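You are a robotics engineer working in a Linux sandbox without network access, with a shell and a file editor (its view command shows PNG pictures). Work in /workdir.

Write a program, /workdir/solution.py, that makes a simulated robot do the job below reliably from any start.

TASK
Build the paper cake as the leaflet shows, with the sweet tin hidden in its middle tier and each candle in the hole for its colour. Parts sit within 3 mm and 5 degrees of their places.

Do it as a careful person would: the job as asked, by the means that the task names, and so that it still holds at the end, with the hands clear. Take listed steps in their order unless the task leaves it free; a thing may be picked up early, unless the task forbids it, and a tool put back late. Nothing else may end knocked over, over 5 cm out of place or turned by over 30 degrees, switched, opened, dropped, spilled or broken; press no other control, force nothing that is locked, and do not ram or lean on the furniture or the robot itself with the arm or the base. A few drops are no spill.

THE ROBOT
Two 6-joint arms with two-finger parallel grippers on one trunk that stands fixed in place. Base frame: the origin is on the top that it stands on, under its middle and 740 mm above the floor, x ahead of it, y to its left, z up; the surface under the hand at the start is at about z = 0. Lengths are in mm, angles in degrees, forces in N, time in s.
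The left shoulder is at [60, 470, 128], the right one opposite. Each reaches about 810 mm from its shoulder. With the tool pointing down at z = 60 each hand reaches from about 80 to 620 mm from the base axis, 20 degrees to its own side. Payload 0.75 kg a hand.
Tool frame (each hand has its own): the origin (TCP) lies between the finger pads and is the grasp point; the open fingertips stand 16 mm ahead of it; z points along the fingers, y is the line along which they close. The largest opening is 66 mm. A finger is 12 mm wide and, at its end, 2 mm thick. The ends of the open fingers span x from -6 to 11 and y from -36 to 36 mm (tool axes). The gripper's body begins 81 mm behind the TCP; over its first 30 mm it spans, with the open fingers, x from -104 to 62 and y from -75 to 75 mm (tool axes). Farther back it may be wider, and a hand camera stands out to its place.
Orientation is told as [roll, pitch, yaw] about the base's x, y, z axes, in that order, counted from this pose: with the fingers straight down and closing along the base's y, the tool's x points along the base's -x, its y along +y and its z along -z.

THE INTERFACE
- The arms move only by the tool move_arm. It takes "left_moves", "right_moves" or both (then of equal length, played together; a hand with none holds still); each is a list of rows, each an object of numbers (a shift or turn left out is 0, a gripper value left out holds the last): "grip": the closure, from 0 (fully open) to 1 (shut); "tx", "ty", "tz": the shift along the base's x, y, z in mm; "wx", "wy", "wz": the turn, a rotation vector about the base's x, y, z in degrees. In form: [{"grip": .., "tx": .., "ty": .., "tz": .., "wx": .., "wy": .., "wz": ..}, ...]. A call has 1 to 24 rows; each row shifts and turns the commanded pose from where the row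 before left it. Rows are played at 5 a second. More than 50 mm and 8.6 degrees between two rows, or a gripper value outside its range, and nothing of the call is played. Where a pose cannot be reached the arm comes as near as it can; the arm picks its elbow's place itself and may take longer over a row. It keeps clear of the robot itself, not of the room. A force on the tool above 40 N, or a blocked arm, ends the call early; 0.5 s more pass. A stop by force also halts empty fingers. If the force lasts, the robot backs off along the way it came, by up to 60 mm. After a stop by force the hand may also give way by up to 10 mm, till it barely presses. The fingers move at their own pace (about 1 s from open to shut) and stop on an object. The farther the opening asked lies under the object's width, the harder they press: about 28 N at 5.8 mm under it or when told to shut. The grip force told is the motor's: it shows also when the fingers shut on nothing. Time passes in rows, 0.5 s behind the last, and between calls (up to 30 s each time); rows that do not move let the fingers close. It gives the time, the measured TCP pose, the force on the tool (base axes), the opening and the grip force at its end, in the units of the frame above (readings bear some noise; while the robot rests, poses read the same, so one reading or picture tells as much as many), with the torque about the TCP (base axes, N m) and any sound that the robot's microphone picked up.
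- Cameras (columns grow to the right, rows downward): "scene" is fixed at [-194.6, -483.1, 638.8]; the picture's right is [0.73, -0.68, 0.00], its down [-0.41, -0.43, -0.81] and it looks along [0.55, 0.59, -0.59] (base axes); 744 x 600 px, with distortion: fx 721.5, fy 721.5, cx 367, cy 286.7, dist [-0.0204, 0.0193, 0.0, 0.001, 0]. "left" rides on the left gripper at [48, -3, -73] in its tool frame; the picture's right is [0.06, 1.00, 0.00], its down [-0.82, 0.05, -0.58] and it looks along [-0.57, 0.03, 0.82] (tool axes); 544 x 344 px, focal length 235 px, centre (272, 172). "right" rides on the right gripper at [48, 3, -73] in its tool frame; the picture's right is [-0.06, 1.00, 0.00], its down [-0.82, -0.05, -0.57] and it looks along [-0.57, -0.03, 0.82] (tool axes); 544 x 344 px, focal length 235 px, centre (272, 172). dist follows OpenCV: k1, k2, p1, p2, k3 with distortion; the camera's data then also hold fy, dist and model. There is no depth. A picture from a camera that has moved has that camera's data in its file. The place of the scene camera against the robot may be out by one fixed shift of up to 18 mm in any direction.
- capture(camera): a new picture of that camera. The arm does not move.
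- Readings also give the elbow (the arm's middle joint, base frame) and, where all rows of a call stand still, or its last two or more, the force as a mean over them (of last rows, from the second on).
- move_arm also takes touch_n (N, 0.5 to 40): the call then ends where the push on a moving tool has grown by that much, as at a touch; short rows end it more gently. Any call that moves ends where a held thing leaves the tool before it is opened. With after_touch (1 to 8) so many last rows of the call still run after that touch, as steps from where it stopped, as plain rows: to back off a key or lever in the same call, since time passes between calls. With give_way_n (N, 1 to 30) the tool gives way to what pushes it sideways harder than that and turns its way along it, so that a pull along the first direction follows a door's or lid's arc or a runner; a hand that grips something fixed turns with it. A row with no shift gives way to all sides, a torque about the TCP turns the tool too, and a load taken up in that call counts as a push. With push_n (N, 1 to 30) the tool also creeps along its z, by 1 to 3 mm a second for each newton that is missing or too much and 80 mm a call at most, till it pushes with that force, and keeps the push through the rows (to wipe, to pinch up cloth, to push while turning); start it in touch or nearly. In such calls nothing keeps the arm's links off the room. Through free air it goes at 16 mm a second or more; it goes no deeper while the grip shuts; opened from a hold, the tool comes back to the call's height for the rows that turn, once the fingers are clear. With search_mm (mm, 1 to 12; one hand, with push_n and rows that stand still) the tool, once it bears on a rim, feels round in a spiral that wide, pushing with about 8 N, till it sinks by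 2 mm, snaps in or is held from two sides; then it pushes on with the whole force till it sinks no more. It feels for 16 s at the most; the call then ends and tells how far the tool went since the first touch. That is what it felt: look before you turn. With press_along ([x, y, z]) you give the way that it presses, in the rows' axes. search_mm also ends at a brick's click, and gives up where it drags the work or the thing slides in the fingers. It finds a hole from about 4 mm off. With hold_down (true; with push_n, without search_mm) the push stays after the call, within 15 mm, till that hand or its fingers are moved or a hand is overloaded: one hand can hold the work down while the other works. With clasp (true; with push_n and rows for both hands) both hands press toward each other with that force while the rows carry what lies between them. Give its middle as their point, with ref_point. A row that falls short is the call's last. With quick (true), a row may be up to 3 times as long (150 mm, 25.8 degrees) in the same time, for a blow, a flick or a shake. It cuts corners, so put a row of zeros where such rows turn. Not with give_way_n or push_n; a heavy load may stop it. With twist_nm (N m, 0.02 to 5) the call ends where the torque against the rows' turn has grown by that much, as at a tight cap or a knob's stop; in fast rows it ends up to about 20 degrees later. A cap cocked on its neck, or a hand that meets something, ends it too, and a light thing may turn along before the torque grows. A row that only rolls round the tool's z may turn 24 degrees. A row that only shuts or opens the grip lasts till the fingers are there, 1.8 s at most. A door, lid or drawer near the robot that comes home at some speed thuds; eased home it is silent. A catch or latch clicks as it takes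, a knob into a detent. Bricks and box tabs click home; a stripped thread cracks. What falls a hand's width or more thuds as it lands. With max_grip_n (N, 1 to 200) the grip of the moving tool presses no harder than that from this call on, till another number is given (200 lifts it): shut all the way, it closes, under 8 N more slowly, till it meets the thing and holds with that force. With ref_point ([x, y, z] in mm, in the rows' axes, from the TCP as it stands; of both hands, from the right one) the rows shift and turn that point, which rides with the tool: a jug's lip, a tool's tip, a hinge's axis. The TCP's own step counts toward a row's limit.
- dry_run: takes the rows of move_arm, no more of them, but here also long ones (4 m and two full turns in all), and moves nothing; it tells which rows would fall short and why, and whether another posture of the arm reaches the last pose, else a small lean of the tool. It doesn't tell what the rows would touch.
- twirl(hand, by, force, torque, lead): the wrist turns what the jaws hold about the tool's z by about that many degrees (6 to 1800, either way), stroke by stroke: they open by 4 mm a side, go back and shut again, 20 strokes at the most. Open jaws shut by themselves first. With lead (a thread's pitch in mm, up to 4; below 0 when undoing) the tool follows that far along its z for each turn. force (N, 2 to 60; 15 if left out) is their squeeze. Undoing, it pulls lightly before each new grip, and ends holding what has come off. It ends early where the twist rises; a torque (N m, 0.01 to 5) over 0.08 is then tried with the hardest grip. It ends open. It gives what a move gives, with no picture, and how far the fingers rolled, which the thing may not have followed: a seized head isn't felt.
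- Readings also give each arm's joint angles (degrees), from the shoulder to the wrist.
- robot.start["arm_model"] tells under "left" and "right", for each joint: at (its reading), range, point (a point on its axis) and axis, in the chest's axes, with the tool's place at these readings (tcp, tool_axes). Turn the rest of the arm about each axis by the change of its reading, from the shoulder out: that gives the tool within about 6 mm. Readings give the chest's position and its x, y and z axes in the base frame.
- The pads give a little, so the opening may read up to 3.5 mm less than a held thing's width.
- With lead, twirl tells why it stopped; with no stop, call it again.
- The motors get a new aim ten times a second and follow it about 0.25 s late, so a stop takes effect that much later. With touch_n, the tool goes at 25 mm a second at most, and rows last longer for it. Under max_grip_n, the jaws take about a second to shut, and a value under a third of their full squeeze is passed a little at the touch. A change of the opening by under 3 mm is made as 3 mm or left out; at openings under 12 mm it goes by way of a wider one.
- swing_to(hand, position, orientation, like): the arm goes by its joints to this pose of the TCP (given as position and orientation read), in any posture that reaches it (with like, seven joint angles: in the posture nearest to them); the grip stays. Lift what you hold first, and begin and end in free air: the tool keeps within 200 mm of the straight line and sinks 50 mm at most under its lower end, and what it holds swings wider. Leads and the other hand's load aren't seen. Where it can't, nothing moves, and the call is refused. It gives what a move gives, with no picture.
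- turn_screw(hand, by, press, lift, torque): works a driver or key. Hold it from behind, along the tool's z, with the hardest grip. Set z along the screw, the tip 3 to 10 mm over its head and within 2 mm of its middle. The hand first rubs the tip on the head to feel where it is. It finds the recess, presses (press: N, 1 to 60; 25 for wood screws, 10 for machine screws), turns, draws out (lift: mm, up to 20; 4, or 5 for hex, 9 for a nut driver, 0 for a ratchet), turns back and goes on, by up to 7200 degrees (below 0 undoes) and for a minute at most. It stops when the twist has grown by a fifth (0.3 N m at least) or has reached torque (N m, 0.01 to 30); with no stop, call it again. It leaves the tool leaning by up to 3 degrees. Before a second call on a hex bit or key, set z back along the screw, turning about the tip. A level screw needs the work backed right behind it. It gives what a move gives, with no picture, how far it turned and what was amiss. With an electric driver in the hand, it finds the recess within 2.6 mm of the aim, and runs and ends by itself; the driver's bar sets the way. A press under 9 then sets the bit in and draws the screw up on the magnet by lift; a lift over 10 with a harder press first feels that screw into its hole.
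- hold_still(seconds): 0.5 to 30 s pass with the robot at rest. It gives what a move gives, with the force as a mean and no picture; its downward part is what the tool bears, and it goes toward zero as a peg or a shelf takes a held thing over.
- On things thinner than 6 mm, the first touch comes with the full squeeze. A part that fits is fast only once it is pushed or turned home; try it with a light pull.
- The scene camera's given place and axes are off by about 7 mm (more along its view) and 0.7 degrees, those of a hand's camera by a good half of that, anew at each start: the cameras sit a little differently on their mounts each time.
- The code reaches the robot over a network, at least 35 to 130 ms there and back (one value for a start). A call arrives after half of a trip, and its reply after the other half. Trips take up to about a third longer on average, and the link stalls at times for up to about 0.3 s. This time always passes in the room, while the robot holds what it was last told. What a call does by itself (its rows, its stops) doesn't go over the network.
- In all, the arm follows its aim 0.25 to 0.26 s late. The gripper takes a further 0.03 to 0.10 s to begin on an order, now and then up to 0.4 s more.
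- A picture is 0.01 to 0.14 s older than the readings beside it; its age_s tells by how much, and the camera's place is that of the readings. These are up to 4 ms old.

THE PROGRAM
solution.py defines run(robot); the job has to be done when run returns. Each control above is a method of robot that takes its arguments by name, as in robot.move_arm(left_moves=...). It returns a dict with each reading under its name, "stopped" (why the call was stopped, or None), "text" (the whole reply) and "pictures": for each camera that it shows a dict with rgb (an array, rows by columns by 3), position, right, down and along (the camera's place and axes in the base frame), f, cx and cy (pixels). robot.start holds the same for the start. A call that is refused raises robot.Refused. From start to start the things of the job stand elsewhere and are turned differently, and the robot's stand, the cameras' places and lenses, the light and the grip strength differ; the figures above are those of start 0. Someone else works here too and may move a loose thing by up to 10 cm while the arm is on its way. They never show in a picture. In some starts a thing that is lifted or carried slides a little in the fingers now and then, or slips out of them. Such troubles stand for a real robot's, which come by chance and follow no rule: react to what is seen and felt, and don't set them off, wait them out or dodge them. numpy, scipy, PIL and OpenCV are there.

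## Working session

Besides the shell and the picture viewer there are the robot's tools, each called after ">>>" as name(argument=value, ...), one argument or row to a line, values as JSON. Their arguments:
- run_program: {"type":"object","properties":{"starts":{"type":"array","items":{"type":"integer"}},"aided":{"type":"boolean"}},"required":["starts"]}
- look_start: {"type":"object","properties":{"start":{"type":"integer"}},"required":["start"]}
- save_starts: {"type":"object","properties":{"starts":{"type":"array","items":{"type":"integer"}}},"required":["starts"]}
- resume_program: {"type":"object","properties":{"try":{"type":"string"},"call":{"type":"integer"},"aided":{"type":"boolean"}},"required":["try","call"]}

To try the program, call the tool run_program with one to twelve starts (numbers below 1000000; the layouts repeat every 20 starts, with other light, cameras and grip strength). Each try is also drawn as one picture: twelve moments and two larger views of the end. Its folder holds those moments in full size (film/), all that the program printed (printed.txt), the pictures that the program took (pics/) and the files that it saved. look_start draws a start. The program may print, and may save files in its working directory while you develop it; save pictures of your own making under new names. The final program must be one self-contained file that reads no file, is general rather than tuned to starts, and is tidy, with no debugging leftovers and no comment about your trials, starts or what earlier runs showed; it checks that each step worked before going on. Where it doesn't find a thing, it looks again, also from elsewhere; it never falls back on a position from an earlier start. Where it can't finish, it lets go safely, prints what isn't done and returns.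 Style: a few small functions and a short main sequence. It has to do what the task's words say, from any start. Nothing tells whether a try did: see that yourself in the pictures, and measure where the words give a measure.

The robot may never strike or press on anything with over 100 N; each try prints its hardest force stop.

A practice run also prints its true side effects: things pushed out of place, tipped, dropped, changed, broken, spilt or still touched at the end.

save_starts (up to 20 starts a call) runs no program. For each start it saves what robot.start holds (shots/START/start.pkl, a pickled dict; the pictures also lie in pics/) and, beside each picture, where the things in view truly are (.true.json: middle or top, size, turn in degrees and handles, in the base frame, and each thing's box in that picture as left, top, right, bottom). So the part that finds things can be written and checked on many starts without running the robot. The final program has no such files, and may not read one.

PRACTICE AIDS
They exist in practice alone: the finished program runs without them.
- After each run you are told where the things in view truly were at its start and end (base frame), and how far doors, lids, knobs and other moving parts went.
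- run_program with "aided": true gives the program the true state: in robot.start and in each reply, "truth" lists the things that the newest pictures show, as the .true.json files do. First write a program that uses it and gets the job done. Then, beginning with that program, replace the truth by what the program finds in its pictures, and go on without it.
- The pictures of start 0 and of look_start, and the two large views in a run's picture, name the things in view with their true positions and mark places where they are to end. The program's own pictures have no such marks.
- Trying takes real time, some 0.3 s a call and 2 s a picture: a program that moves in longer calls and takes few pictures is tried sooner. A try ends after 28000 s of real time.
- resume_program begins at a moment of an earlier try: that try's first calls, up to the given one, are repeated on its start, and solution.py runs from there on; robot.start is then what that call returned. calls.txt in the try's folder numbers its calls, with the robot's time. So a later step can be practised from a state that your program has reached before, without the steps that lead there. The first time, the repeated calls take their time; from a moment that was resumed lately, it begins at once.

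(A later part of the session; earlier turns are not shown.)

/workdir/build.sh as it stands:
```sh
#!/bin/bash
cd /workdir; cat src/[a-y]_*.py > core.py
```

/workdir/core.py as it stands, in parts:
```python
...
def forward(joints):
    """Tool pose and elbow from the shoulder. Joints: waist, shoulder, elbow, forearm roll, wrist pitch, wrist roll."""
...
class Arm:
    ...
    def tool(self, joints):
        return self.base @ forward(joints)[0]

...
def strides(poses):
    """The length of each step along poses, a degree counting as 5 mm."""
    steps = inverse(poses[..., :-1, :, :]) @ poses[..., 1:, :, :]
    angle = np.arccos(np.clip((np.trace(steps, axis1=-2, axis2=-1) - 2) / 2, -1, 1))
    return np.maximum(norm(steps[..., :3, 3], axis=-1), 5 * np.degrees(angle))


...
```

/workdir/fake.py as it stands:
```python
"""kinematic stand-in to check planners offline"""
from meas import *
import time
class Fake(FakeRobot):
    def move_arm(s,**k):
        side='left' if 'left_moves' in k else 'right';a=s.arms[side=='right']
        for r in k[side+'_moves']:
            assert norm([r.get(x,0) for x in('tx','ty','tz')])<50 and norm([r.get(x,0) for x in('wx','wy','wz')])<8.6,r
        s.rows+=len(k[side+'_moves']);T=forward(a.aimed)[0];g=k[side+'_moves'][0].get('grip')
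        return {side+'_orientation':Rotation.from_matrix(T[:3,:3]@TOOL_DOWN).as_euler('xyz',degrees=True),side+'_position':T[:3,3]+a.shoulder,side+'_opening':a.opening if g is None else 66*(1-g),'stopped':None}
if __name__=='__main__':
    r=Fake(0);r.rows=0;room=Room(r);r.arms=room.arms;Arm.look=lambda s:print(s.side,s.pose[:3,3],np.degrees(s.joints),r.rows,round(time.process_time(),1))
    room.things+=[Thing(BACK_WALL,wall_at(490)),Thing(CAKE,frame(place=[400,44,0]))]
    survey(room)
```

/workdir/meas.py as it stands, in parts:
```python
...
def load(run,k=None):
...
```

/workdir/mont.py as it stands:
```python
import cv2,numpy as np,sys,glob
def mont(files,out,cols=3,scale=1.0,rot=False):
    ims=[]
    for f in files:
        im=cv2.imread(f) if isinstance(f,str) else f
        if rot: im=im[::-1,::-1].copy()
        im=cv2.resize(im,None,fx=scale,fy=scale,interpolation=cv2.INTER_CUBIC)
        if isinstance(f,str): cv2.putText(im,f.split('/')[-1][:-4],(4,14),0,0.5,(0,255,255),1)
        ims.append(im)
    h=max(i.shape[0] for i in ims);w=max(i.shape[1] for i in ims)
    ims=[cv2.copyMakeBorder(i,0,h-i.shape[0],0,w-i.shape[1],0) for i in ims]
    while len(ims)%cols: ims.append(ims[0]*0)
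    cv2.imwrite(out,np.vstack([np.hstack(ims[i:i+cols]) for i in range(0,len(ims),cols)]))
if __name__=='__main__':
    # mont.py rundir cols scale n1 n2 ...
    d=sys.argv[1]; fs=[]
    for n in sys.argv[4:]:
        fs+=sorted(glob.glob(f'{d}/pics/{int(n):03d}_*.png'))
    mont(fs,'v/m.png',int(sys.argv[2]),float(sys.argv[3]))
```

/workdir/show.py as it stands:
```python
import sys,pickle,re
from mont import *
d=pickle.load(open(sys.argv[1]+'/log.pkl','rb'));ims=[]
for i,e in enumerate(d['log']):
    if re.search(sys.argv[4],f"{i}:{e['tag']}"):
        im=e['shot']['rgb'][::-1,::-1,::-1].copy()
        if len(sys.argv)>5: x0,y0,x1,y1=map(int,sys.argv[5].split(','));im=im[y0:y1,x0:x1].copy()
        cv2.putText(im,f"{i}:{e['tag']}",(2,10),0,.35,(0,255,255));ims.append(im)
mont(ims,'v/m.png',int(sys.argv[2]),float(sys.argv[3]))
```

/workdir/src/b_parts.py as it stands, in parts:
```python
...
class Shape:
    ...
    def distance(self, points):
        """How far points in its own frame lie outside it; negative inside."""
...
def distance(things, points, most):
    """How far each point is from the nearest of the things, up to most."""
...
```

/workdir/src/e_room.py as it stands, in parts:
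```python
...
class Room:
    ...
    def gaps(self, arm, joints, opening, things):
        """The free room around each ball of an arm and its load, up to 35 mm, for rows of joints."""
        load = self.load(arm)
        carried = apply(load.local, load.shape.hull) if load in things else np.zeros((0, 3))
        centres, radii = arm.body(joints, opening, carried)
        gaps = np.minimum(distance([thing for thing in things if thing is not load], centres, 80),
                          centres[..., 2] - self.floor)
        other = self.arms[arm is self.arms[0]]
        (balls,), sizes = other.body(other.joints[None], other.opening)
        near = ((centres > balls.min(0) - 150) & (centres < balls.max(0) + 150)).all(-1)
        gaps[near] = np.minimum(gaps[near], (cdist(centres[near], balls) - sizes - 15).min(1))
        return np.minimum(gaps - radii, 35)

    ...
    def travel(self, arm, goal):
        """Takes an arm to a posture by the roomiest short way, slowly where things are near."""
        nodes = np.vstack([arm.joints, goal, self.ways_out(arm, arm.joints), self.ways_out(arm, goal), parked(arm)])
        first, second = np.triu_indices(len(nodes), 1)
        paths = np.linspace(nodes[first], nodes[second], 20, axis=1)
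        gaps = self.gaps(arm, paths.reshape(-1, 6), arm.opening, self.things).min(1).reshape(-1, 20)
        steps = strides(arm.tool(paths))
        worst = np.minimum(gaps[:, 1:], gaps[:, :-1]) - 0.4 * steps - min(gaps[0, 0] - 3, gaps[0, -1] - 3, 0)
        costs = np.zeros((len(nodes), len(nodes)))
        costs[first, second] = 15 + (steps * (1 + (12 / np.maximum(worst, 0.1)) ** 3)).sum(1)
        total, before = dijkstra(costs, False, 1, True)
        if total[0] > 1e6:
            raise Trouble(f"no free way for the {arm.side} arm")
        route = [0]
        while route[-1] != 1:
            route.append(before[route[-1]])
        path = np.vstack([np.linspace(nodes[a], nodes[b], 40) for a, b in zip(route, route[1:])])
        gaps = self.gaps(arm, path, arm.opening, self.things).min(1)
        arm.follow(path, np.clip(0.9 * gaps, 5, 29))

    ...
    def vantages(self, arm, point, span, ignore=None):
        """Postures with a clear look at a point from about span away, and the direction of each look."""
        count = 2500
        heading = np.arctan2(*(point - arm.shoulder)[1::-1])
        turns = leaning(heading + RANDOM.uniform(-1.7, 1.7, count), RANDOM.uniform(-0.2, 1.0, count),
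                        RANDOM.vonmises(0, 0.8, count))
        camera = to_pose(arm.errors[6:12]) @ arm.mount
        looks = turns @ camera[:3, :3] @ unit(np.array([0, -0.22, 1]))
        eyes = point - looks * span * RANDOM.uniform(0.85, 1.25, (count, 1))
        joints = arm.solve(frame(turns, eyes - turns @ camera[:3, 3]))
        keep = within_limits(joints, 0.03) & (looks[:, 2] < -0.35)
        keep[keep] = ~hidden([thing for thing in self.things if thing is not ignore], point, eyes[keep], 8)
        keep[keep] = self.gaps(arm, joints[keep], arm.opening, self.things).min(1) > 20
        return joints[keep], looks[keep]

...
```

>>> run_program(
  starts=[10,11,12,13,23,27],
  aided=true,
)

```text
start 10: the program ran to its end; ended at 609 s after 217 calls; force stops 0; side effects: none; picture: runs/007_start10/film.png
truly, at the start (base frame, mm): paper cake base middle [310.0, 63.0, 34.0], turned -95.0 degrees; middle tier drum middle [383.0, 253.0, 29.0], turned -90.0 degrees; sweet tin middle [418.0, 338.0, 17.0], turned 89.0 degrees; tier lid middle [249.0, 253.0, 20.0], turned -90.0 degrees; top tier middle [250.0, 370.0, 27.0], turned -90.0 degrees; star topper middle [400.0, -296.0, 45.0], turned -90.0 degrees; red paper candle middle [400.0, -188.0, 46.0], turned -90.0 degrees; orange paper candle middle [315.0, -242.0, 46.0], turned -90.0 degrees; yellow paper candle middle [315.0, -134.0, 46.0], turned -90.0 degrees; green paper candle middle [400.0, -242.0, 46.0], turned -90.0 degrees; blue paper candle middle [315.0, -296.0, 46.0], turned -90.0 degrees; purple paper candle middle [400.0, -134.0, 46.0], turned -90.0 degrees; pink paper candle middle [315.0, -188.0, 46.0], turned -90.0 degrees; paper rose middle [165.0, -85.0,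 12.0], turned 82.0 degrees; paper rose middle [203.0, -148.0, 19.0], turned -130.0 degrees; paper rose middle [156.0, -170.0, 12.0], turned -10.0 degrees
truly, at the end (base frame, mm): paper cake base middle [310.0, 63.0, 34.0], turned -95.0 degrees; middle tier drum middle [383.0, 253.0, 29.0], turned -90.0 degrees; sweet tin middle [418.0, 338.0, 17.0], turned 89.0 degrees; tier lid middle [249.0, 253.0, 20.0], turned -90.0 degrees; top tier middle [250.0, 370.0, 27.0], turned -90.0 degrees; star topper middle [400.0, -296.0, 45.0], turned -90.0 degrees; red paper candle middle [400.0, -188.0, 46.0], turned -90.0 degrees; orange paper candle middle [315.0, -242.0, 46.0], turned -90.0 degrees; green paper candle middle [400.0, -242.0, 46.0], turned -90.0 degrees; blue paper candle middle [315.0, -296.0, 46.0], turned -90.0 degrees; pink paper candle middle [315.0, -188.0, 46.0], turned -90.0 degrees; paper rose middle [165.0, -85.0, 12.0], turned 82.0 degrees; paper rose middle [156.0, -170.0, 12.0], turned -10.0 degrees; paper rose middle [230.0, -296.0, 23.0], turned -90.0 degrees; candle tray middle [315.0, -215.0, 11.0], turned -90.0 degrees; tier tray middle [315.0, 305.0, 8.0], turned -90.0 degrees
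20 2.2 6
12

start 11: the program crashed; ended at 354 s after 121 calls; force stops 0; side effects: none; picture: runs/007_start11/film.png
truly, at the start (base frame, mm): paper cake base middle [375.0, 48.0, 34.0], turned -93.0 degrees; middle tier drum middle [420.0, 247.0, 29.0], turned -87.0 degrees; sweet tin middle [395.0, 342.0, 17.0], turned 170.0 degrees; tier lid middle [286.0, 240.0, 20.0], turned -87.0 degrees; top tier middle [307.0, 357.0, 27.0], turned -2.0 degrees; star topper middle [450.0, -296.0, 45.0], turned -90.0 degrees; red paper candle middle [450.0, -188.0, 46.0], turned -90.0 degrees; orange paper candle middle [365.0, -242.0, 46.0], turned -90.0 degrees; yellow paper candle middle [365.0, -134.0, 46.0], turned -90.0 degrees; green paper candle middle [450.0, -242.0, 46.0], turned -90.0 degrees; blue paper candle middle [365.0, -296.0, 46.0], turned -90.0 degrees; purple paper candle middle [450.0, -134.0, 46.0], turned -90.0 degrees; pink paper candle middle [365.0, -188.0, 46.0], turned -90.0 degrees; paper rose middle [253.0, -166.0, 19.0], turned -164.0 degrees; paper rose middle [190.0, -203.0, 12.0], turned -99.0 degrees; paper rose middle [283.0, -322.0, 22.0], turned 123.0 degrees
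truly, at the end (base frame, mm): paper cake base middle [375.0, 48.0, 34.0], turned -93.0 degrees; middle tier drum middle [420.0, 247.0, 29.0], turned -87.0 degrees; sweet tin middle [395.0, 342.0, 17.0], turned 170.0 degrees; tier lid middle [286.0, 240.0, 20.0], turned -87.0 degrees; top tier middle [307.0, 357.0, 27.0], turned -2.0 degrees; star topper middle [450.0, -296.0, 45.0], turned -90.0 degrees; red paper candle middle [450.0, -188.0, 46.0], turned -90.0 degrees; orange paper candle middle [365.0, -242.0, 46.0], turned -90.0 degrees; yellow paper candle middle [365.0, -134.0, 46.0], turned -90.0 degrees; green paper candle middle [450.0, -242.0, 46.0], turned -90.0 degrees; blue paper candle middle [365.0, -296.0, 46.0], turned -90.0 degrees; purple paper candle middle [450.0, -134.0, 46.0], turned -90.0 degrees; pink paper candle middle [365.0, -188.0, 46.0], turned -90.0 degrees; paper rose middle [253.0, -166.0, 19.0], turned -164.0 degrees; paper rose middle [190.0, -203.0, 12.0], turned -99.0 degrees; paper rose middle [283.0, -322.0, 22.0], turned 123.0 degrees
20 2.5 6
Traceback (most recent call last):
  File "solution.py", line 9, in run
    tag('survey');survey(room)
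                  ~~~~~~^^^^^^
  File "/workdir/core.py", line 874, in survey
    pictures += room.view(arm, np.array([x, y * np.sign(arm.shoulder[1]), 20]), 270, 2)
                ~~~~~~~~~^^^^^^^^^^^^^^^^^^^^^^^^^^^^^^^^^^^^^^^^^^^^^^^^^^^^^^^^^^^^^^
  File "/workdir/core.py", line 771, in view
    self.travel(arm, joints[best])
    ~~~~~~~~~~~^^^^^^^^^^^^^^^^^^^
  File "/workdir/core.py", line 740, in travel
    arm.follow(path, np.clip(0.9 * gaps, 5, 29))
    ~~~~~~~~~~^^^^^^^^^^^^^^^^^^^^^^^^^^^^^^^^^^
  File "/workdir/core.py", line 644, in follow
    self.play(np.stack([np.interp(marks, time, column) for column in path.T], 1), touching)
    ~~~~~~~~~^^^^^^^^^^^^^^^^^^^^^^^^^^^^^^^^^^^^^^^^^^^^^^^^^^^^^^^^^^^^^^^^^^^^^^^^^^^^^^
  File "/workdir/dev.py", line 23, in play
    _play(s,path,touching);MOVES.append(dict(side=s.side,tag=G['tag'],aimed0=a0,lead0=l0,read0=r0,path=np.asarray(path)-rad(s.errors[:6]),lead=s.lead.copy(),read=s.read.copy(),touching=touching))
    ~~~~~^^^^^^^^^^^^^^^^^
  File "/workdir/core.py", line 626, in play
    self.send(rows[first:first + 24])
    ~~~~~~~~~^^^^^^^^^^^^^^^^^^^^^^^^
  File "/workdir/core.py", line 635, in send
    raise Trouble(f"the {self.side} arm stopped: {reply['stopped']}")
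core.Trouble: the right arm stopped: stopped in row 19 (right hand): the arm was blocked (forearm on something outside); the commanded pose is now the measured one

start 12: the program crashed; ended at 129 s after 36 calls; force stops 0; side effects: none; picture: runs/007_start12/film.png
truly, at the start (base frame, mm): paper cake base middle [377.0, 43.0, 34.0], turned -171.0 degrees; middle tier drum middle [431.0, 262.0, 29.0], turned 22.0 degrees; sweet tin middle [442.0, 366.0, 17.0], turned -101.0 degrees; tier lid middle [286.0, 278.0, 20.0], turned -101.0 degrees; top tier middle [310.0, 393.0, 27.0], turned -101.0 degrees; star topper middle [450.0, -296.0, 45.0], turned -90.0 degrees; red paper candle middle [450.0, -188.0, 46.0], turned -90.0 degrees; orange paper candle middle [365.0, -242.0, 46.0], turned -90.0 degrees; yellow paper candle middle [365.0, -134.0, 46.0], turned -90.0 degrees; green paper candle middle [450.0, -242.0, 46.0], turned -90.0 degrees; blue paper candle middle [365.0, -296.0, 46.0], turned -90.0 degrees; purple paper candle middle [450.0, -134.0, 46.0], turned -90.0 degrees; pink paper candle middle [365.0, -188.0, 46.0], turned -90.0 degrees; paper rose middle [211.0, -196.0, 12.0], turned -93.0 degrees; paper rose middle [254.0, -235.0, 19.0], turned 102.0 degrees; paper rose middle [339.0, -126.0, 20.0], turned -73.0 degrees
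truly, at the end (base frame, mm): paper cake base middle [377.0, 43.0, 34.0], turned -171.0 degrees; middle tier drum middle [431.0, 262.0, 29.0], turned 22.0 degrees; sweet tin middle [442.0, 366.0, 17.0], turned -101.0 degrees; tier lid middle [286.0, 278.0, 20.0], turned -101.0 degrees; top tier middle [310.0, 393.0, 27.0], turned -101.0 degrees; star topper middle [450.0, -296.0, 45.0], turned -90.0 degrees; red paper candle middle [450.0, -188.0, 46.0], turned -90.0 degrees; orange paper candle middle [365.0, -242.0, 46.0], turned -90.0 degrees; yellow paper candle middle [365.0, -134.0, 46.0], turned -90.0 degrees; green paper candle middle [450.0, -242.0, 46.0], turned -90.0 degrees; blue paper candle middle [365.0, -296.0, 46.0], turned -90.0 degrees; purple paper candle middle [450.0, -134.0, 46.0], turned -90.0 degrees; pink paper candle middle [365.0, -188.0, 46.0], turned -90.0 degrees; paper rose middle [211.0, -196.0, 12.0], turned -93.0 degrees; paper rose middle [254.0, -235.0, 19.0], turned 102.0 degrees; paper rose middle [339.0, -126.0, 20.0], turned -73.0 degrees
Traceback (most recent call last):
  File "solution.py", line 8, in run
    tag('tour');S=learn_arms(room,cake);print(len(S),norm(calibrate.miss,axis=1).max().round(1),round(time.process_time()))
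                  ~~~~~~~~~~^^^^^^^^^^^
  File "/workdir/core.py", line 852, in learn_arms
    room.travel(arm, postures[novelty.argmax()])
    ~~~~~~~~~~~^^^^^^^^^^^^^^^^^^^^^^^^^^^^^^^^^
  File "/workdir/core.py", line 734, in travel
    raise Trouble(f"no free way for the {arm.side} arm")
core.Trouble: no free way for the left arm

start 13: the program crashed; ended at 89 s after 27 calls; force stops 0; side effects: none; picture: runs/007_start13/film.png
truly, at the start (base frame, mm): paper cake base middle [380.0, 45.0, 34.0], turned -90.0 degrees; middle tier drum middle [421.0, 240.0, 29.0], turned -95.0 degrees; sweet tin middle [431.0, 373.0, 17.0], turned 79.0 degrees; tier lid middle [287.0, 250.0, 20.0], turned -95.0 degrees; top tier middle [319.0, 383.0, 27.0], turned 176.0 degrees; star topper middle [450.0, -296.0, 45.0], turned -90.0 degrees; red paper candle middle [450.0, -188.0, 46.0], turned -90.0 degrees; orange paper candle middle [365.0, -242.0, 46.0], turned -90.0 degrees; yellow paper candle middle [365.0, -134.0, 46.0], turned -90.0 degrees; green paper candle middle [450.0, -242.0, 46.0], turned -90.0 degrees; blue paper candle middle [365.0, -296.0, 46.0], turned -90.0 degrees; purple paper candle middle [450.0, -134.0, 46.0], turned -90.0 degrees; pink paper candle middle [365.0, -188.0, 46.0], turned -90.0 degrees; paper rose middle [297.0, -322.0, 22.0], turned -158.0 degrees; paper rose middle [267.0, -79.0, 13.0], turned -1.0 degrees; paper rose middle [254.0, -177.0, 19.0], turned 83.0 degrees
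truly, at the end (base frame, mm): paper cake base middle [380.0, 45.0, 34.0], turned -90.0 degrees; middle tier drum middle [421.0, 240.0, 29.0], turned -95.0 degrees; sweet tin middle [431.0, 373.0, 17.0], turned 79.0 degrees; tier lid middle [287.0, 250.0, 20.0], turned -95.0 degrees; top tier middle [319.0, 383.0, 27.0], turned 176.0 degrees; star topper middle [450.0, -296.0, 45.0], turned -90.0 degrees; red paper candle middle [450.0, -188.0, 46.0], turned -90.0 degrees; orange paper candle middle [365.0, -242.0, 46.0], turned -90.0 degrees; yellow paper candle middle [365.0, -134.0, 46.0], turned -90.0 degrees; green paper candle middle [450.0, -242.0, 46.0], turned -90.0 degrees; blue paper candle middle [365.0, -296.0, 46.0], turned -90.0 degrees; purple paper candle middle [450.0, -134.0, 46.0], turned -90.0 degrees; pink paper candle middle [365.0, -188.0, 46.0], turned -90.0 degrees; paper rose middle [297.0, -322.0, 22.0], turned -158.0 degrees; paper rose middle [267.0, -79.0, 13.0], turned -1.0 degrees; paper rose middle [254.0, -177.0, 19.0], turned 83.0 degrees
Traceback (most recent call last):
  File "solution.py", line 8, in run
    tag('tour');S=learn_arms(room,cake);print(len(S),norm(calibrate.miss,axis=1).max().round(1),round(time.process_time()))
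                  ~~~~~~~~~~^^^^^^^^^^^
  File "/workdir/core.py", line 852, in learn_arms
    room.travel(arm, postures[novelty.argmax()])
    ~~~~~~~~~~~^^^^^^^^^^^^^^^^^^^^^^^^^^^^^^^^^
  File "/workdir/core.py", line 734, in travel
    raise Trouble(f"no free way for the {arm.side} arm")
core.Trouble: no free way for the left arm

start 23: the program crashed; ended at 87 s after 27 calls; force stops 0; side effects: none; picture: runs/007_start23/film.png
truly, at the start (base frame, mm): paper cake base middle [347.0, 33.0, 34.0], turned -84.0 degrees; middle tier drum middle [430.0, 264.0, 29.0], turned -93.0 degrees; sweet tin middle [430.0, 374.0, 17.0], turned -169.0 degrees; tier lid middle [297.0, 271.0, 20.0], turned -93.0 degrees; top tier middle [304.0, 388.0, 27.0], turned -93.0 degrees; star topper middle [454.0, -316.0, 45.0], turned -97.0 degrees; red paper candle middle [467.0, -209.0, 46.0], turned -97.0 degrees; orange paper candle middle [376.0, -252.0, 46.0], turned -97.0 degrees; yellow paper candle middle [389.0, -145.0, 46.0], turned -97.0 degrees; green paper candle middle [461.0, -262.0, 46.0], turned -97.0 degrees; blue paper candle middle [370.0, -306.0, 46.0], turned -97.0 degrees; purple paper candle middle [473.0, -155.0, 46.0], turned -97.0 degrees; pink paper candle middle [382.0, -199.0, 46.0], turned -97.0 degrees; paper rose middle [279.0, -118.0, 20.0], turned -25.0 degrees; paper rose middle [199.0, -91.0, 12.0], turned 170.0 degrees; paper rose middle [270.0, -345.0, 12.0], turned -171.0 degrees
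truly, at the end (base frame, mm): paper cake base middle [347.0, 33.0, 34.0], turned -84.0 degrees; middle tier drum middle [430.0, 264.0, 29.0], turned -93.0 degrees; tier lid middle [297.0, 271.0, 20.0], turned -93.0 degrees; top tier middle [304.0, 388.0, 27.0], turned -93.0 degrees; star topper middle [454.0, -316.0, 45.0], turned -97.0 degrees; red paper candle middle [467.0, -209.0, 46.0], turned -97.0 degrees; orange paper candle middle [376.0, -252.0, 46.0], turned -97.0 degrees; yellow paper candle middle [389.0, -145.0, 46.0], turned -97.0 degrees; green paper candle middle [461.0, -262.0, 46.0], turned -97.0 degrees; blue paper candle middle [370.0, -306.0, 46.0], turned -97.0 degrees; purple paper candle middle [473.0, -155.0, 46.0], turned -97.0 degrees; pink paper candle middle [382.0, -199.0, 46.0], turned -97.0 degrees; paper rose middle [279.0, -118.0, 20.0], turned -25.0 degrees; paper rose middle [199.0, -91.0, 12.0], turned 170.0 degrees; paper rose middle [270.0, -345.0, 12.0], turned -171.0 degrees; paper rose middle [231.0, -194.0, 13.0], turned -96.0 degrees
Traceback (most recent call last):
  File "solution.py", line 8, in run
    tag('tour');S=learn_arms(room,cake);print(len(S),norm(calibrate.miss,axis=1).max().round(1),round(time.process_time()))
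                  ~~~~~~~~~~^^^^^^^^^^^
  File "/workdir/core.py", line 852, in learn_arms
    room.travel(arm, postures[novelty.argmax()])
    ~~~~~~~~~~~^^^^^^^^^^^^^^^^^^^^^^^^^^^^^^^^^
  File "/workdir/core.py", line 734, in travel
    raise Trouble(f"no free way for the {arm.side} arm")
core.Trouble: no free way for the left arm

start 27: the program crashed; ended at 57 s after 19 calls; force stops 0; side effects: none; picture: runs/007_start27/film.png
truly, at the start (base frame, mm): paper cake base middle [381.0, 33.0, 34.0], turned 82.0 degrees; middle tier drum middle [433.0, 239.0, 29.0], turned -84.0 degrees; sweet tin middle [439.0, 370.0, 17.0], turned 16.0 degrees; tier lid middle [288.0, 249.0, 20.0], turned -96.0 degrees; top tier middle [301.0, 365.0, 27.0], turned -96.0 degrees; star topper middle [439.0, -315.0, 45.0], turned -95.0 degrees; red paper candle middle [449.0, -208.0, 46.0], turned -95.0 degrees; orange paper candle middle [359.0, -254.0, 46.0], turned -95.0 degrees; yellow paper candle middle [369.0, -146.0, 46.0], turned -95.0 degrees; green paper candle middle [444.0, -262.0, 46.0], turned -95.0 degrees; blue paper candle middle [354.0, -307.0, 46.0], turned -95.0 degrees; purple paper candle middle [454.0, -154.0, 46.0], turned -95.0 degrees; pink paper candle middle [364.0, -200.0, 46.0], turned -95.0 degrees; paper rose middle [181.0, -122.0, 12.0], turned -99.0 degrees; paper rose middle [228.0, -132.0, 11.0], turned -100.0 degrees; paper rose middle [336.0, -204.0, 20.0], turned -108.0 degrees
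truly, at the end (base frame, mm): paper cake base middle [381.0, 33.0, 34.0], turned 82.0 degrees; middle tier drum middle [433.0, 239.0, 29.0], turned -84.0 degrees; sweet tin middle [439.0, 370.0, 17.0], turned 16.0 degrees; tier lid middle [288.0, 249.0, 20.0], turned -96.0 degrees; top tier middle [301.0, 365.0, 27.0], turned -96.0 degrees; star topper middle [439.0, -315.0, 45.0], turned -95.0 degrees; red paper candle middle [449.0, -208.0, 46.0], turned -95.0 degrees; orange paper candle middle [359.0, -254.0, 46.0], turned -95.0 degrees; yellow paper candle middle [369.0, -146.0, 46.0], turned -95.0 degrees; green paper candle middle [444.0, -262.0, 46.0], turned -95.0 degrees; blue paper candle middle [354.0, -307.0, 46.0], turned -95.0 degrees; purple paper candle middle [454.0, -154.0, 46.0], turned -95.0 degrees; pink paper candle middle [364.0, -200.0, 46.0], turned -95.0 degrees; paper rose middle [181.0, -122.0, 12.0], turned -99.0 degrees; paper rose middle [228.0, -132.0, 11.0], turned -100.0 degrees; paper rose middle [336.0, -204.0, 20.0], turned -108.0 degrees
Traceback (most recent call last):
  File "solution.py", line 8, in run
    tag('tour');S=learn_arms(room,cake);print(len(S),norm(calibrate.miss,axis=1).max().round(1),round(time.process_time()))
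                  ~~~~~~~~~~^^^^^^^^^^^
  File "/workdir/core.py", line 852, in learn_arms
    room.travel(arm, postures[novelty.argmax()])
    ~~~~~~~~~~~^^^^^^^^^^^^^^^^^^^^^^^^^^^^^^^^^
  File "/workdir/core.py", line 734, in travel
    raise Trouble(f"no free way for the {arm.side} arm")
core.Trouble: no free way for the left arm
```

```bash
cd /workdir && ls runs/007_start11/film && tail -n 4 runs/007_start11/calls.txt | cut -c1-300 && python - <<'EOF'
from meas import *
d=pickle.load(open('runs/007_start11/log.pkl','rb'))
for m in d['moves'][-3:]: print(np.degrees(m['read']),forward(m['read'])[0][:3,3]+[60,-470,128],forward(m['read'])[1]+[60,-470,128])
import glob
fs=sorted(glob.glob('runs/007_start11/film/*'));mont(fs[-3:],'v/m.png',3,.7)
EOF
```

```text
00_0s.png
01_17s.png
02_43s.png
03_60s.png
04_80s.png
05_99s.png
06_137s.png
07_168s.png
08_201s.png
09_240s.png
10_308s.png
11_354s.png
118 344.0 s move_arm
119 344.1 s capture
120 349.5 s move_arm
121 353.8 s move_arm
[-15.14  24.98  70.15 -22.    97.06 129.65] [ 463.9 -656.3  166.9] [ 234.39 -517.18  374.79]
[-15.27 -18.64 101.82  -1.15  98.     8.27] [ 304.3 -540.8  267. ] [  21.95 -459.62  431.3 ]
[ 59.8    2.65 103.47 -27.59  89.34  67.33] [ 298.3 -244.7  170.7] [  96.91 -406.58  424.92]
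```

View /workdir/v/m.png

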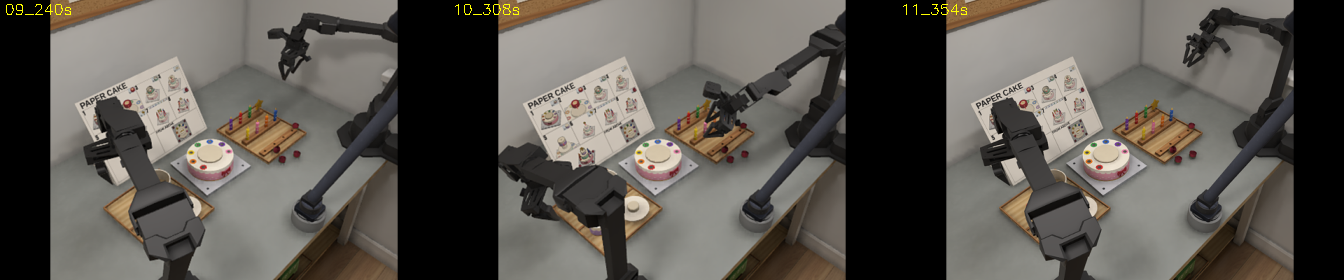

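```bash
cd /workdir && python - <<'EOF'
s=open('src/e_room.py').read()
s=s.replace('''        gaps = np.minimum(distance([thing for thing in things if thing is not load], centres, 80),
                          centres[..., 2] - self.floor)
''','''        x, y, z = np.moveaxis(centres, -1, 0)
        gaps = np.min([distance([thing for thing in things if thing is not load], centres, 80),
                       z - self.floor, 610 - np.abs(y), 660 - x, x + 160], 0)
''')
a=s.index("        first, second = np.triu");b=s.index("        total, before")
s=s[:a]+'''        pairs = np.triu_indices(len(nodes), 1)
        counts = 10 + (np.abs(nodes[pairs[0]] - nodes[pairs[1]]) @ [14, 14, 10, 6, 6, 3]).astype(int)
        paths = np.vstack([np.linspace(nodes[a], nodes[b], count) for a, b, count in zip(*pairs, counts)])
        gaps = self.gaps(arm, paths, arm.opening, self.things).min(1)
        steps = np.r_[strides(arm.tool(paths)), 0]
        steps[counts.cumsum() - 1] = 0
        worst = gaps - 0.3 * np.minimum(steps, 40) - min(gaps[0] - 3, gaps[counts[0] - 1] - 3, 0)
        costs = np.zeros((len(nodes), len(nodes)))
        costs[pairs] = 15 + np.add.reduceat(steps * (1 + (12 / np.maximum(worst, 0.1)) ** 3), counts.cumsum() - counts)
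'''+s[b:]
open('src/e_room.py','w').write(s)
EOF
./build.sh; python fake.py | tail -n 3
python show.py runs/007_start10 6 .55 'tin|drum|lid|tier|star|candle|rose'
```

```text
right [  42.78 -162.72  176.83] [109.14  -7.87 112.45 -25.34  80.31 113.34] 451 2.8
right [ 249.42 -140.57  174.02] [ 73.24   2.88 100.63 -26.31  76.76 113.04] 468 3.0
right [ 437.68 -328.28  161.41] [  0.4    7.05 105.13  46.68  72.93 155.17] 521 3.1
```

View /workdir/v/m.png

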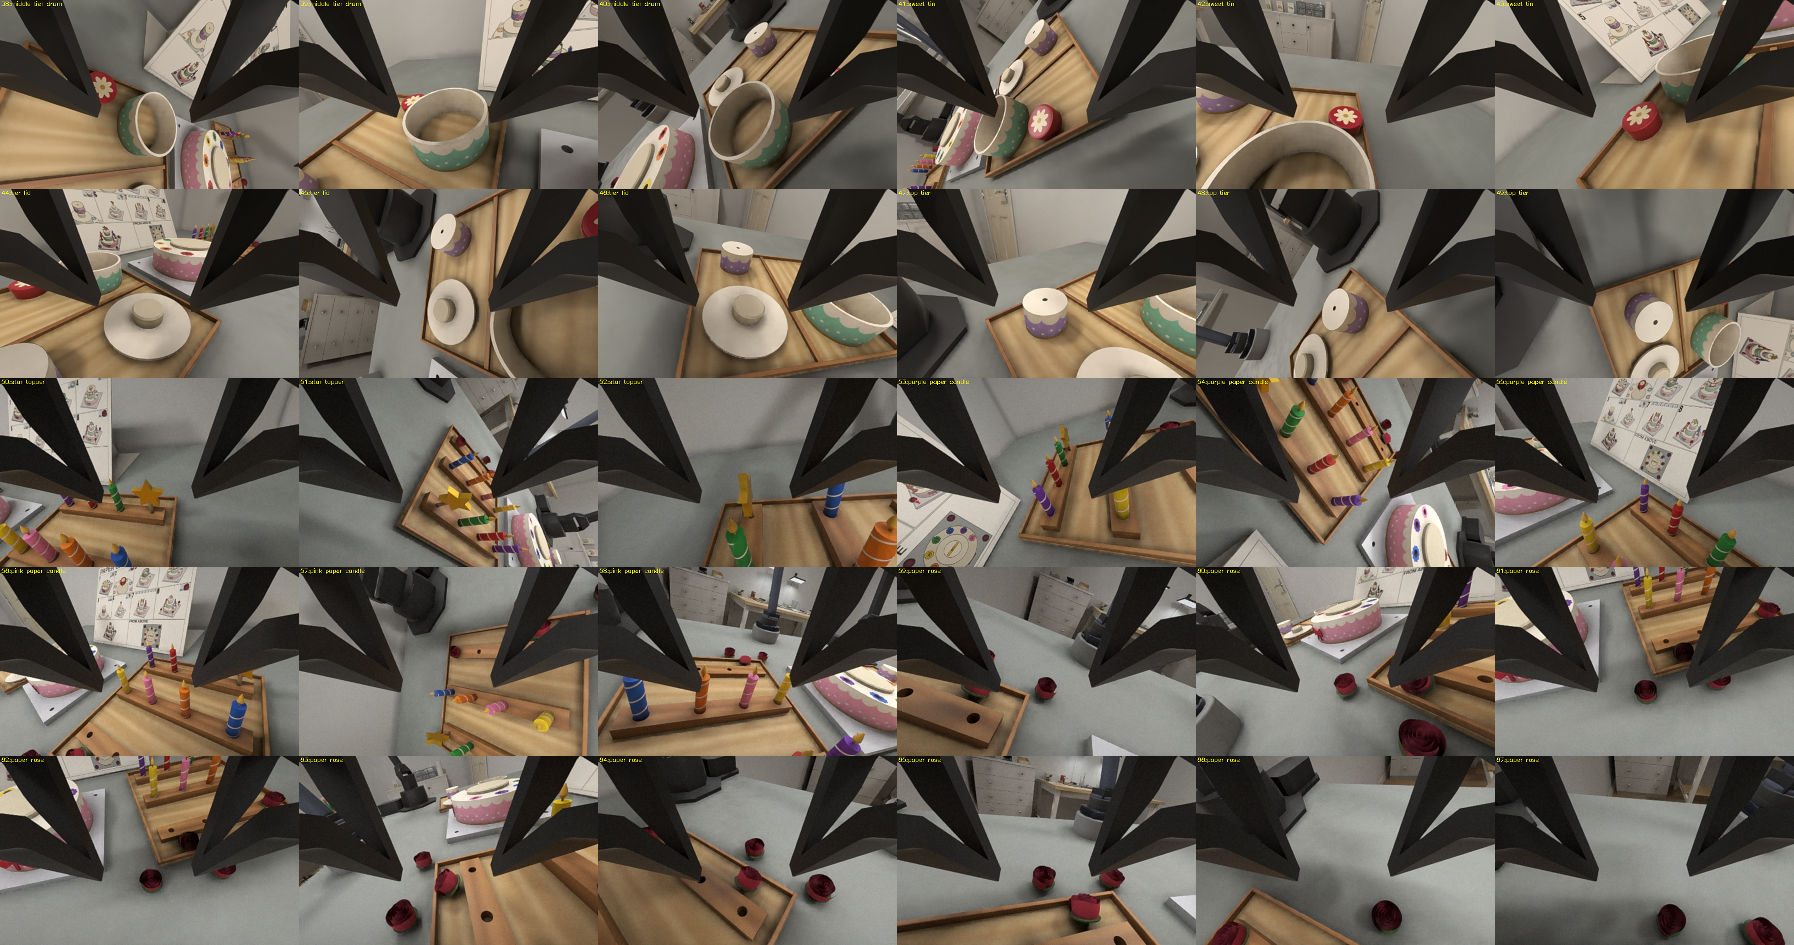

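```bash
cd /workdir && sed -i 's/unit(np.array(\[0, -0.22, 1\]))/unit(np.array([0, -0.27, 1]))/' src/e_room.py && ./build.sh
```

```text
(no output)
```

>>> run_program(
  starts=[11,12,13,27],
  aided=true,
)

```text
start 11: the program crashed; ended at 548 s after 194 calls; force stops 0; side effects: none; picture: runs/008_start11/film.png
truly, at the start (base frame, mm): paper cake base middle [375.0, 48.0, 34.0], turned -93.0 degrees; middle tier drum middle [420.0, 247.0, 29.0], turned -87.0 degrees; sweet tin middle [395.0, 342.0, 17.0], turned 170.0 degrees; tier lid middle [286.0, 240.0, 20.0], turned -87.0 degrees; top tier middle [307.0, 357.0, 27.0], turned -2.0 degrees; star topper middle [450.0, -296.0, 45.0], turned -90.0 degrees; red paper candle middle [450.0, -188.0, 46.0], turned -90.0 degrees; orange paper candle middle [365.0, -242.0, 46.0], turned -90.0 degrees; yellow paper candle middle [365.0, -134.0, 46.0], turned -90.0 degrees; green paper candle middle [450.0, -242.0, 46.0], turned -90.0 degrees; blue paper candle middle [365.0, -296.0, 46.0], turned -90.0 degrees; purple paper candle middle [450.0, -134.0, 46.0], turned -90.0 degrees; pink paper candle middle [365.0, -188.0, 46.0], turned -90.0 degrees; paper rose middle [253.0, -166.0, 19.0], turned -164.0 degrees; paper rose middle [190.0, -203.0, 12.0], turned -99.0 degrees; paper rose middle [283.0, -322.0, 22.0], turned 123.0 degrees
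truly, at the end (base frame, mm): paper cake base middle [375.0, 48.0, 34.0], turned -93.0 degrees; middle tier drum middle [420.0, 247.0, 29.0], turned -87.0 degrees; sweet tin middle [395.0, 342.0, 17.0], turned 170.0 degrees; tier lid middle [286.0, 240.0, 20.0], turned -87.0 degrees; top tier middle [307.0, 357.0, 27.0], turned -2.0 degrees; star topper middle [450.0, -296.0, 45.0], turned -90.0 degrees; red paper candle middle [450.0, -188.0, 46.0], turned -90.0 degrees; orange paper candle middle [365.0, -242.0, 46.0], turned -90.0 degrees; yellow paper candle middle [365.0, -134.0, 46.0], turned -90.0 degrees; green paper candle middle [450.0, -242.0, 46.0], turned -90.0 degrees; blue paper candle middle [365.0, -296.0, 46.0], turned -90.0 degrees; purple paper candle middle [450.0, -134.0, 46.0], turned -90.0 degrees; pink paper candle middle [365.0, -188.0, 46.0], turned -90.0 degrees; paper rose middle [253.0, -166.0, 19.0], turned -164.0 degrees; paper rose middle [190.0, -203.0, 12.0], turned -99.0 degrees; paper rose middle [283.0, -322.0, 22.0], turned 123.0 degrees
20 2.6 7
Traceback (most recent call last):
  File "solution.py", line 16, in run
    tag(t['name']);p=off+t['centre'];room.view(room.nearer_arm(p),p,110+1.3*th.shape.size,3,th)
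                                     ~~~~~~~~~^^^^^^^^^^^^^^^^^^^^^^^^^^^^^^^^^^^^^^^^^^^^^^^^^
  File "/workdir/core.py", line 774, in view
    self.travel(arm, joints[best])
    ~~~~~~~~~~~^^^^^^^^^^^^^^^^^^^
  File "/workdir/core.py", line 743, in travel
    arm.follow(path, np.clip(0.9 * gaps, 5, 29))
    ~~~~~~~~~~^^^^^^^^^^^^^^^^^^^^^^^^^^^^^^^^^^
  File "/workdir/core.py", line 644, in follow
    self.play(np.stack([np.interp(marks, time, column) for column in path.T], 1), touching)
    ~~~~~~~~~^^^^^^^^^^^^^^^^^^^^^^^^^^^^^^^^^^^^^^^^^^^^^^^^^^^^^^^^^^^^^^^^^^^^^^^^^^^^^^
  File "/workdir/dev.py", line 23, in play
    _play(s,path,touching);MOVES.append(dict(side=s.side,tag=G['tag'],aimed0=a0,lead0=l0,read0=r0,path=np.asarray(path)-rad(s.errors[:6]),lead=s.lead.copy(),read=s.read.copy(),touching=touching))
    ~~~~~^^^^^^^^^^^^^^^^^
  File "/workdir/core.py", line 626, in play
    self.send(rows[first:first + 24])
    ~~~~~~~~~^^^^^^^^^^^^^^^^^^^^^^^^
  File "/workdir/core.py", line 635, in send
    raise Trouble(f"the {self.side} arm stopped: {reply['stopped']}")
core.Trouble: the right arm stopped: stopped in row 11 (right hand): the arm was blocked (upper arm on something outside); the commanded pose is now the measured one

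start 12: the program ran to its end; ended at 591 s after 209 calls; force stops 0; side effects: none; picture: runs/008_start12/film.png
truly, at the start (base frame, mm): paper cake base middle [377.0, 43.0, 34.0], turned -171.0 degrees; middle tier drum middle [431.0, 262.0, 29.0], turned 22.0 degrees; sweet tin middle [442.0, 366.0, 17.0], turned -101.0 degrees; tier lid middle [286.0, 278.0, 20.0], turned -101.0 degrees; top tier middle [310.0, 393.0, 27.0], turned -101.0 degrees; star topper middle [450.0, -296.0, 45.0], turned -90.0 degrees; red paper candle middle [450.0, -188.0, 46.0], turned -90.0 degrees; orange paper candle middle [365.0, -242.0, 46.0], turned -90.0 degrees; yellow paper candle middle [365.0, -134.0, 46.0], turned -90.0 degrees; green paper candle middle [450.0, -242.0, 46.0], turned -90.0 degrees; blue paper candle middle [365.0, -296.0, 46.0], turned -90.0 degrees; purple paper candle middle [450.0, -134.0, 46.0], turned -90.0 degrees; pink paper candle middle [365.0, -188.0, 46.0], turned -90.0 degrees; paper rose middle [211.0, -196.0, 12.0], turned -93.0 degrees; paper rose middle [254.0, -235.0, 19.0], turned 102.0 degrees; paper rose middle [339.0, -126.0, 20.0], turned -73.0 degrees
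truly, at the end (base frame, mm): paper cake base middle [377.0, 43.0, 34.0], turned -171.0 degrees; middle tier drum middle [431.0, 262.0, 29.0], turned 22.0 degrees; sweet tin middle [442.0, 366.0, 17.0], turned -101.0 degrees; tier lid middle [286.0, 278.0, 20.0], turned -101.0 degrees; top tier middle [310.0, 393.0, 27.0], turned -101.0 degrees; star topper middle [450.0, -296.0, 45.0], turned -90.0 degrees; yellow paper candle middle [365.0, -134.0, 46.0], turned -90.0 degrees; green paper candle middle [450.0, -242.0, 46.0], turned -90.0 degrees; blue paper candle middle [365.0, -296.0, 46.0], turned -90.0 degrees; purple paper candle middle [450.0, -134.0, 46.0], turned -90.0 degrees; pink paper candle middle [365.0, -188.0, 46.0], turned -90.0 degrees; paper rose middle [211.0, -196.0, 12.0], turned -93.0 degrees; paper rose middle [254.0, -235.0, 19.0], turned 102.0 degrees; paper rose middle [339.0, -126.0, 20.0], turned -73.0 degrees; paper rose middle [252.0, -182.0, 20.0], turned 81.0 degrees; candle tray middle [365.0, -215.0, 11.0], turned -90.0 degrees
20 3.0 7
13

start 13: the program ran to its end; ended at 648 s after 222 calls; force stops 0; side effects: none; picture: runs/008_start13/film.png
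truly, at the start (base frame, mm): paper cake base middle [380.0, 45.0, 34.0], turned -90.0 degrees; middle tier drum middle [421.0, 240.0, 29.0], turned -95.0 degrees; sweet tin middle [431.0, 373.0, 17.0], turned 79.0 degrees; tier lid middle [287.0, 250.0, 20.0], turned -95.0 degrees; top tier middle [319.0, 383.0, 27.0], turned 176.0 degrees; star topper middle [450.0, -296.0, 45.0], turned -90.0 degrees; red paper candle middle [450.0, -188.0, 46.0], turned -90.0 degrees; orange paper candle middle [365.0, -242.0, 46.0], turned -90.0 degrees; yellow paper candle middle [365.0, -134.0, 46.0], turned -90.0 degrees; green paper candle middle [450.0, -242.0, 46.0], turned -90.0 degrees; blue paper candle middle [365.0, -296.0, 46.0], turned -90.0 degrees; purple paper candle middle [450.0, -134.0, 46.0], turned -90.0 degrees; pink paper candle middle [365.0, -188.0, 46.0], turned -90.0 degrees; paper rose middle [297.0, -322.0, 22.0], turned -158.0 degrees; paper rose middle [267.0, -79.0, 13.0], turned -1.0 degrees; paper rose middle [254.0, -177.0, 19.0], turned 83.0 degrees
truly, at the end (base frame, mm): paper cake base middle [380.0, 45.0, 34.0], turned -90.0 degrees; middle tier drum middle [421.0, 240.0, 29.0], turned -95.0 degrees; sweet tin middle [431.0, 373.0, 17.0], turned 79.0 degrees; tier lid middle [287.0, 250.0, 20.0], turned -95.0 degrees; top tier middle [319.0, 383.0, 27.0], turned 176.0 degrees; star topper middle [450.0, -296.0, 45.0], turned -90.0 degrees; red paper candle middle [450.0, -188.0, 46.0], turned -90.0 degrees; orange paper candle middle [365.0, -242.0, 46.0], turned -90.0 degrees; yellow paper candle middle [365.0, -134.0, 46.0], turned -90.0 degrees; green paper candle middle [450.0, -242.0, 46.0], turned -90.0 degrees; blue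 paper candle middle [365.0, -296.0, 46.0], turned -90.0 degrees; purple paper candle middle [450.0, -134.0, 46.0], turned -90.0 degrees; pink paper candle middle [365.0, -188.0, 46.0], turned -90.0 degrees; paper rose middle [297.0, -322.0, 22.0], turned -158.0 degrees; paper rose middle [267.0, -79.0, 13.0], turned -1.0 degrees; paper rose middle [254.0, -177.0, 19.0], turned 83.0 degrees
20 3.0 7
13

start 27: the program ran to its end; ended at 641 s after 216 calls; force stops 0; side effects: none; picture: runs/008_start27/film.png
truly, at the start (base frame, mm): paper cake base middle [381.0, 33.0, 34.0], turned 82.0 degrees; middle tier drum middle [433.0, 239.0, 29.0], turned -84.0 degrees; sweet tin middle [439.0, 370.0, 17.0], turned 16.0 degrees; tier lid middle [288.0, 249.0, 20.0], turned -96.0 degrees; top tier middle [301.0, 365.0, 27.0], turned -96.0 degrees; star topper middle [439.0, -315.0, 45.0], turned -95.0 degrees; red paper candle middle [449.0, -208.0, 46.0], turned -95.0 degrees; orange paper candle middle [359.0, -254.0, 46.0], turned -95.0 degrees; yellow paper candle middle [369.0, -146.0, 46.0], turned -95.0 degrees; green paper candle middle [444.0, -262.0, 46.0], turned -95.0 degrees; blue paper candle middle [354.0, -307.0, 46.0], turned -95.0 degrees; purple paper candle middle [454.0, -154.0, 46.0], turned -95.0 degrees; pink paper candle middle [364.0, -200.0, 46.0], turned -95.0 degrees; paper rose middle [181.0, -122.0, 12.0], turned -99.0 degrees; paper rose middle [228.0, -132.0, 11.0], turned -100.0 degrees; paper rose middle [336.0, -204.0, 20.0], turned -108.0 degrees
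truly, at the end (base frame, mm): paper cake base middle [381.0, 33.0, 34.0], turned 82.0 degrees; middle tier drum middle [433.0, 239.0, 29.0], turned -84.0 degrees; sweet tin middle [439.0, 370.0, 17.0], turned 16.0 degrees; tier lid middle [288.0, 249.0, 20.0], turned -96.0 degrees; top tier middle [301.0, 365.0, 27.0], turned -96.0 degrees; star topper middle [439.0, -315.0, 45.0], turned -95.0 degrees; red paper candle middle [449.0, -208.0, 46.0], turned -95.0 degrees; orange paper candle middle [359.0, -254.0, 46.0], turned -95.0 degrees; yellow paper candle middle [369.0, -146.0, 46.0], turned -95.0 degrees; green paper candle middle [444.0, -262.0, 46.0], turned -95.0 degrees; blue paper candle middle [354.0, -307.0, 46.0], turned -95.0 degrees; purple paper candle middle [454.0, -154.0, 46.0], turned -95.0 degrees; pink paper candle middle [364.0, -200.0, 46.0], turned -95.0 degrees; paper rose middle [181.0, -122.0, 12.0], turned -99.0 degrees; paper rose middle [228.0, -132.0, 11.0], turned -100.0 degrees; paper rose middle [336.0, -204.0, 20.0], turned -108.0 degrees
20 3.4 7
13
```

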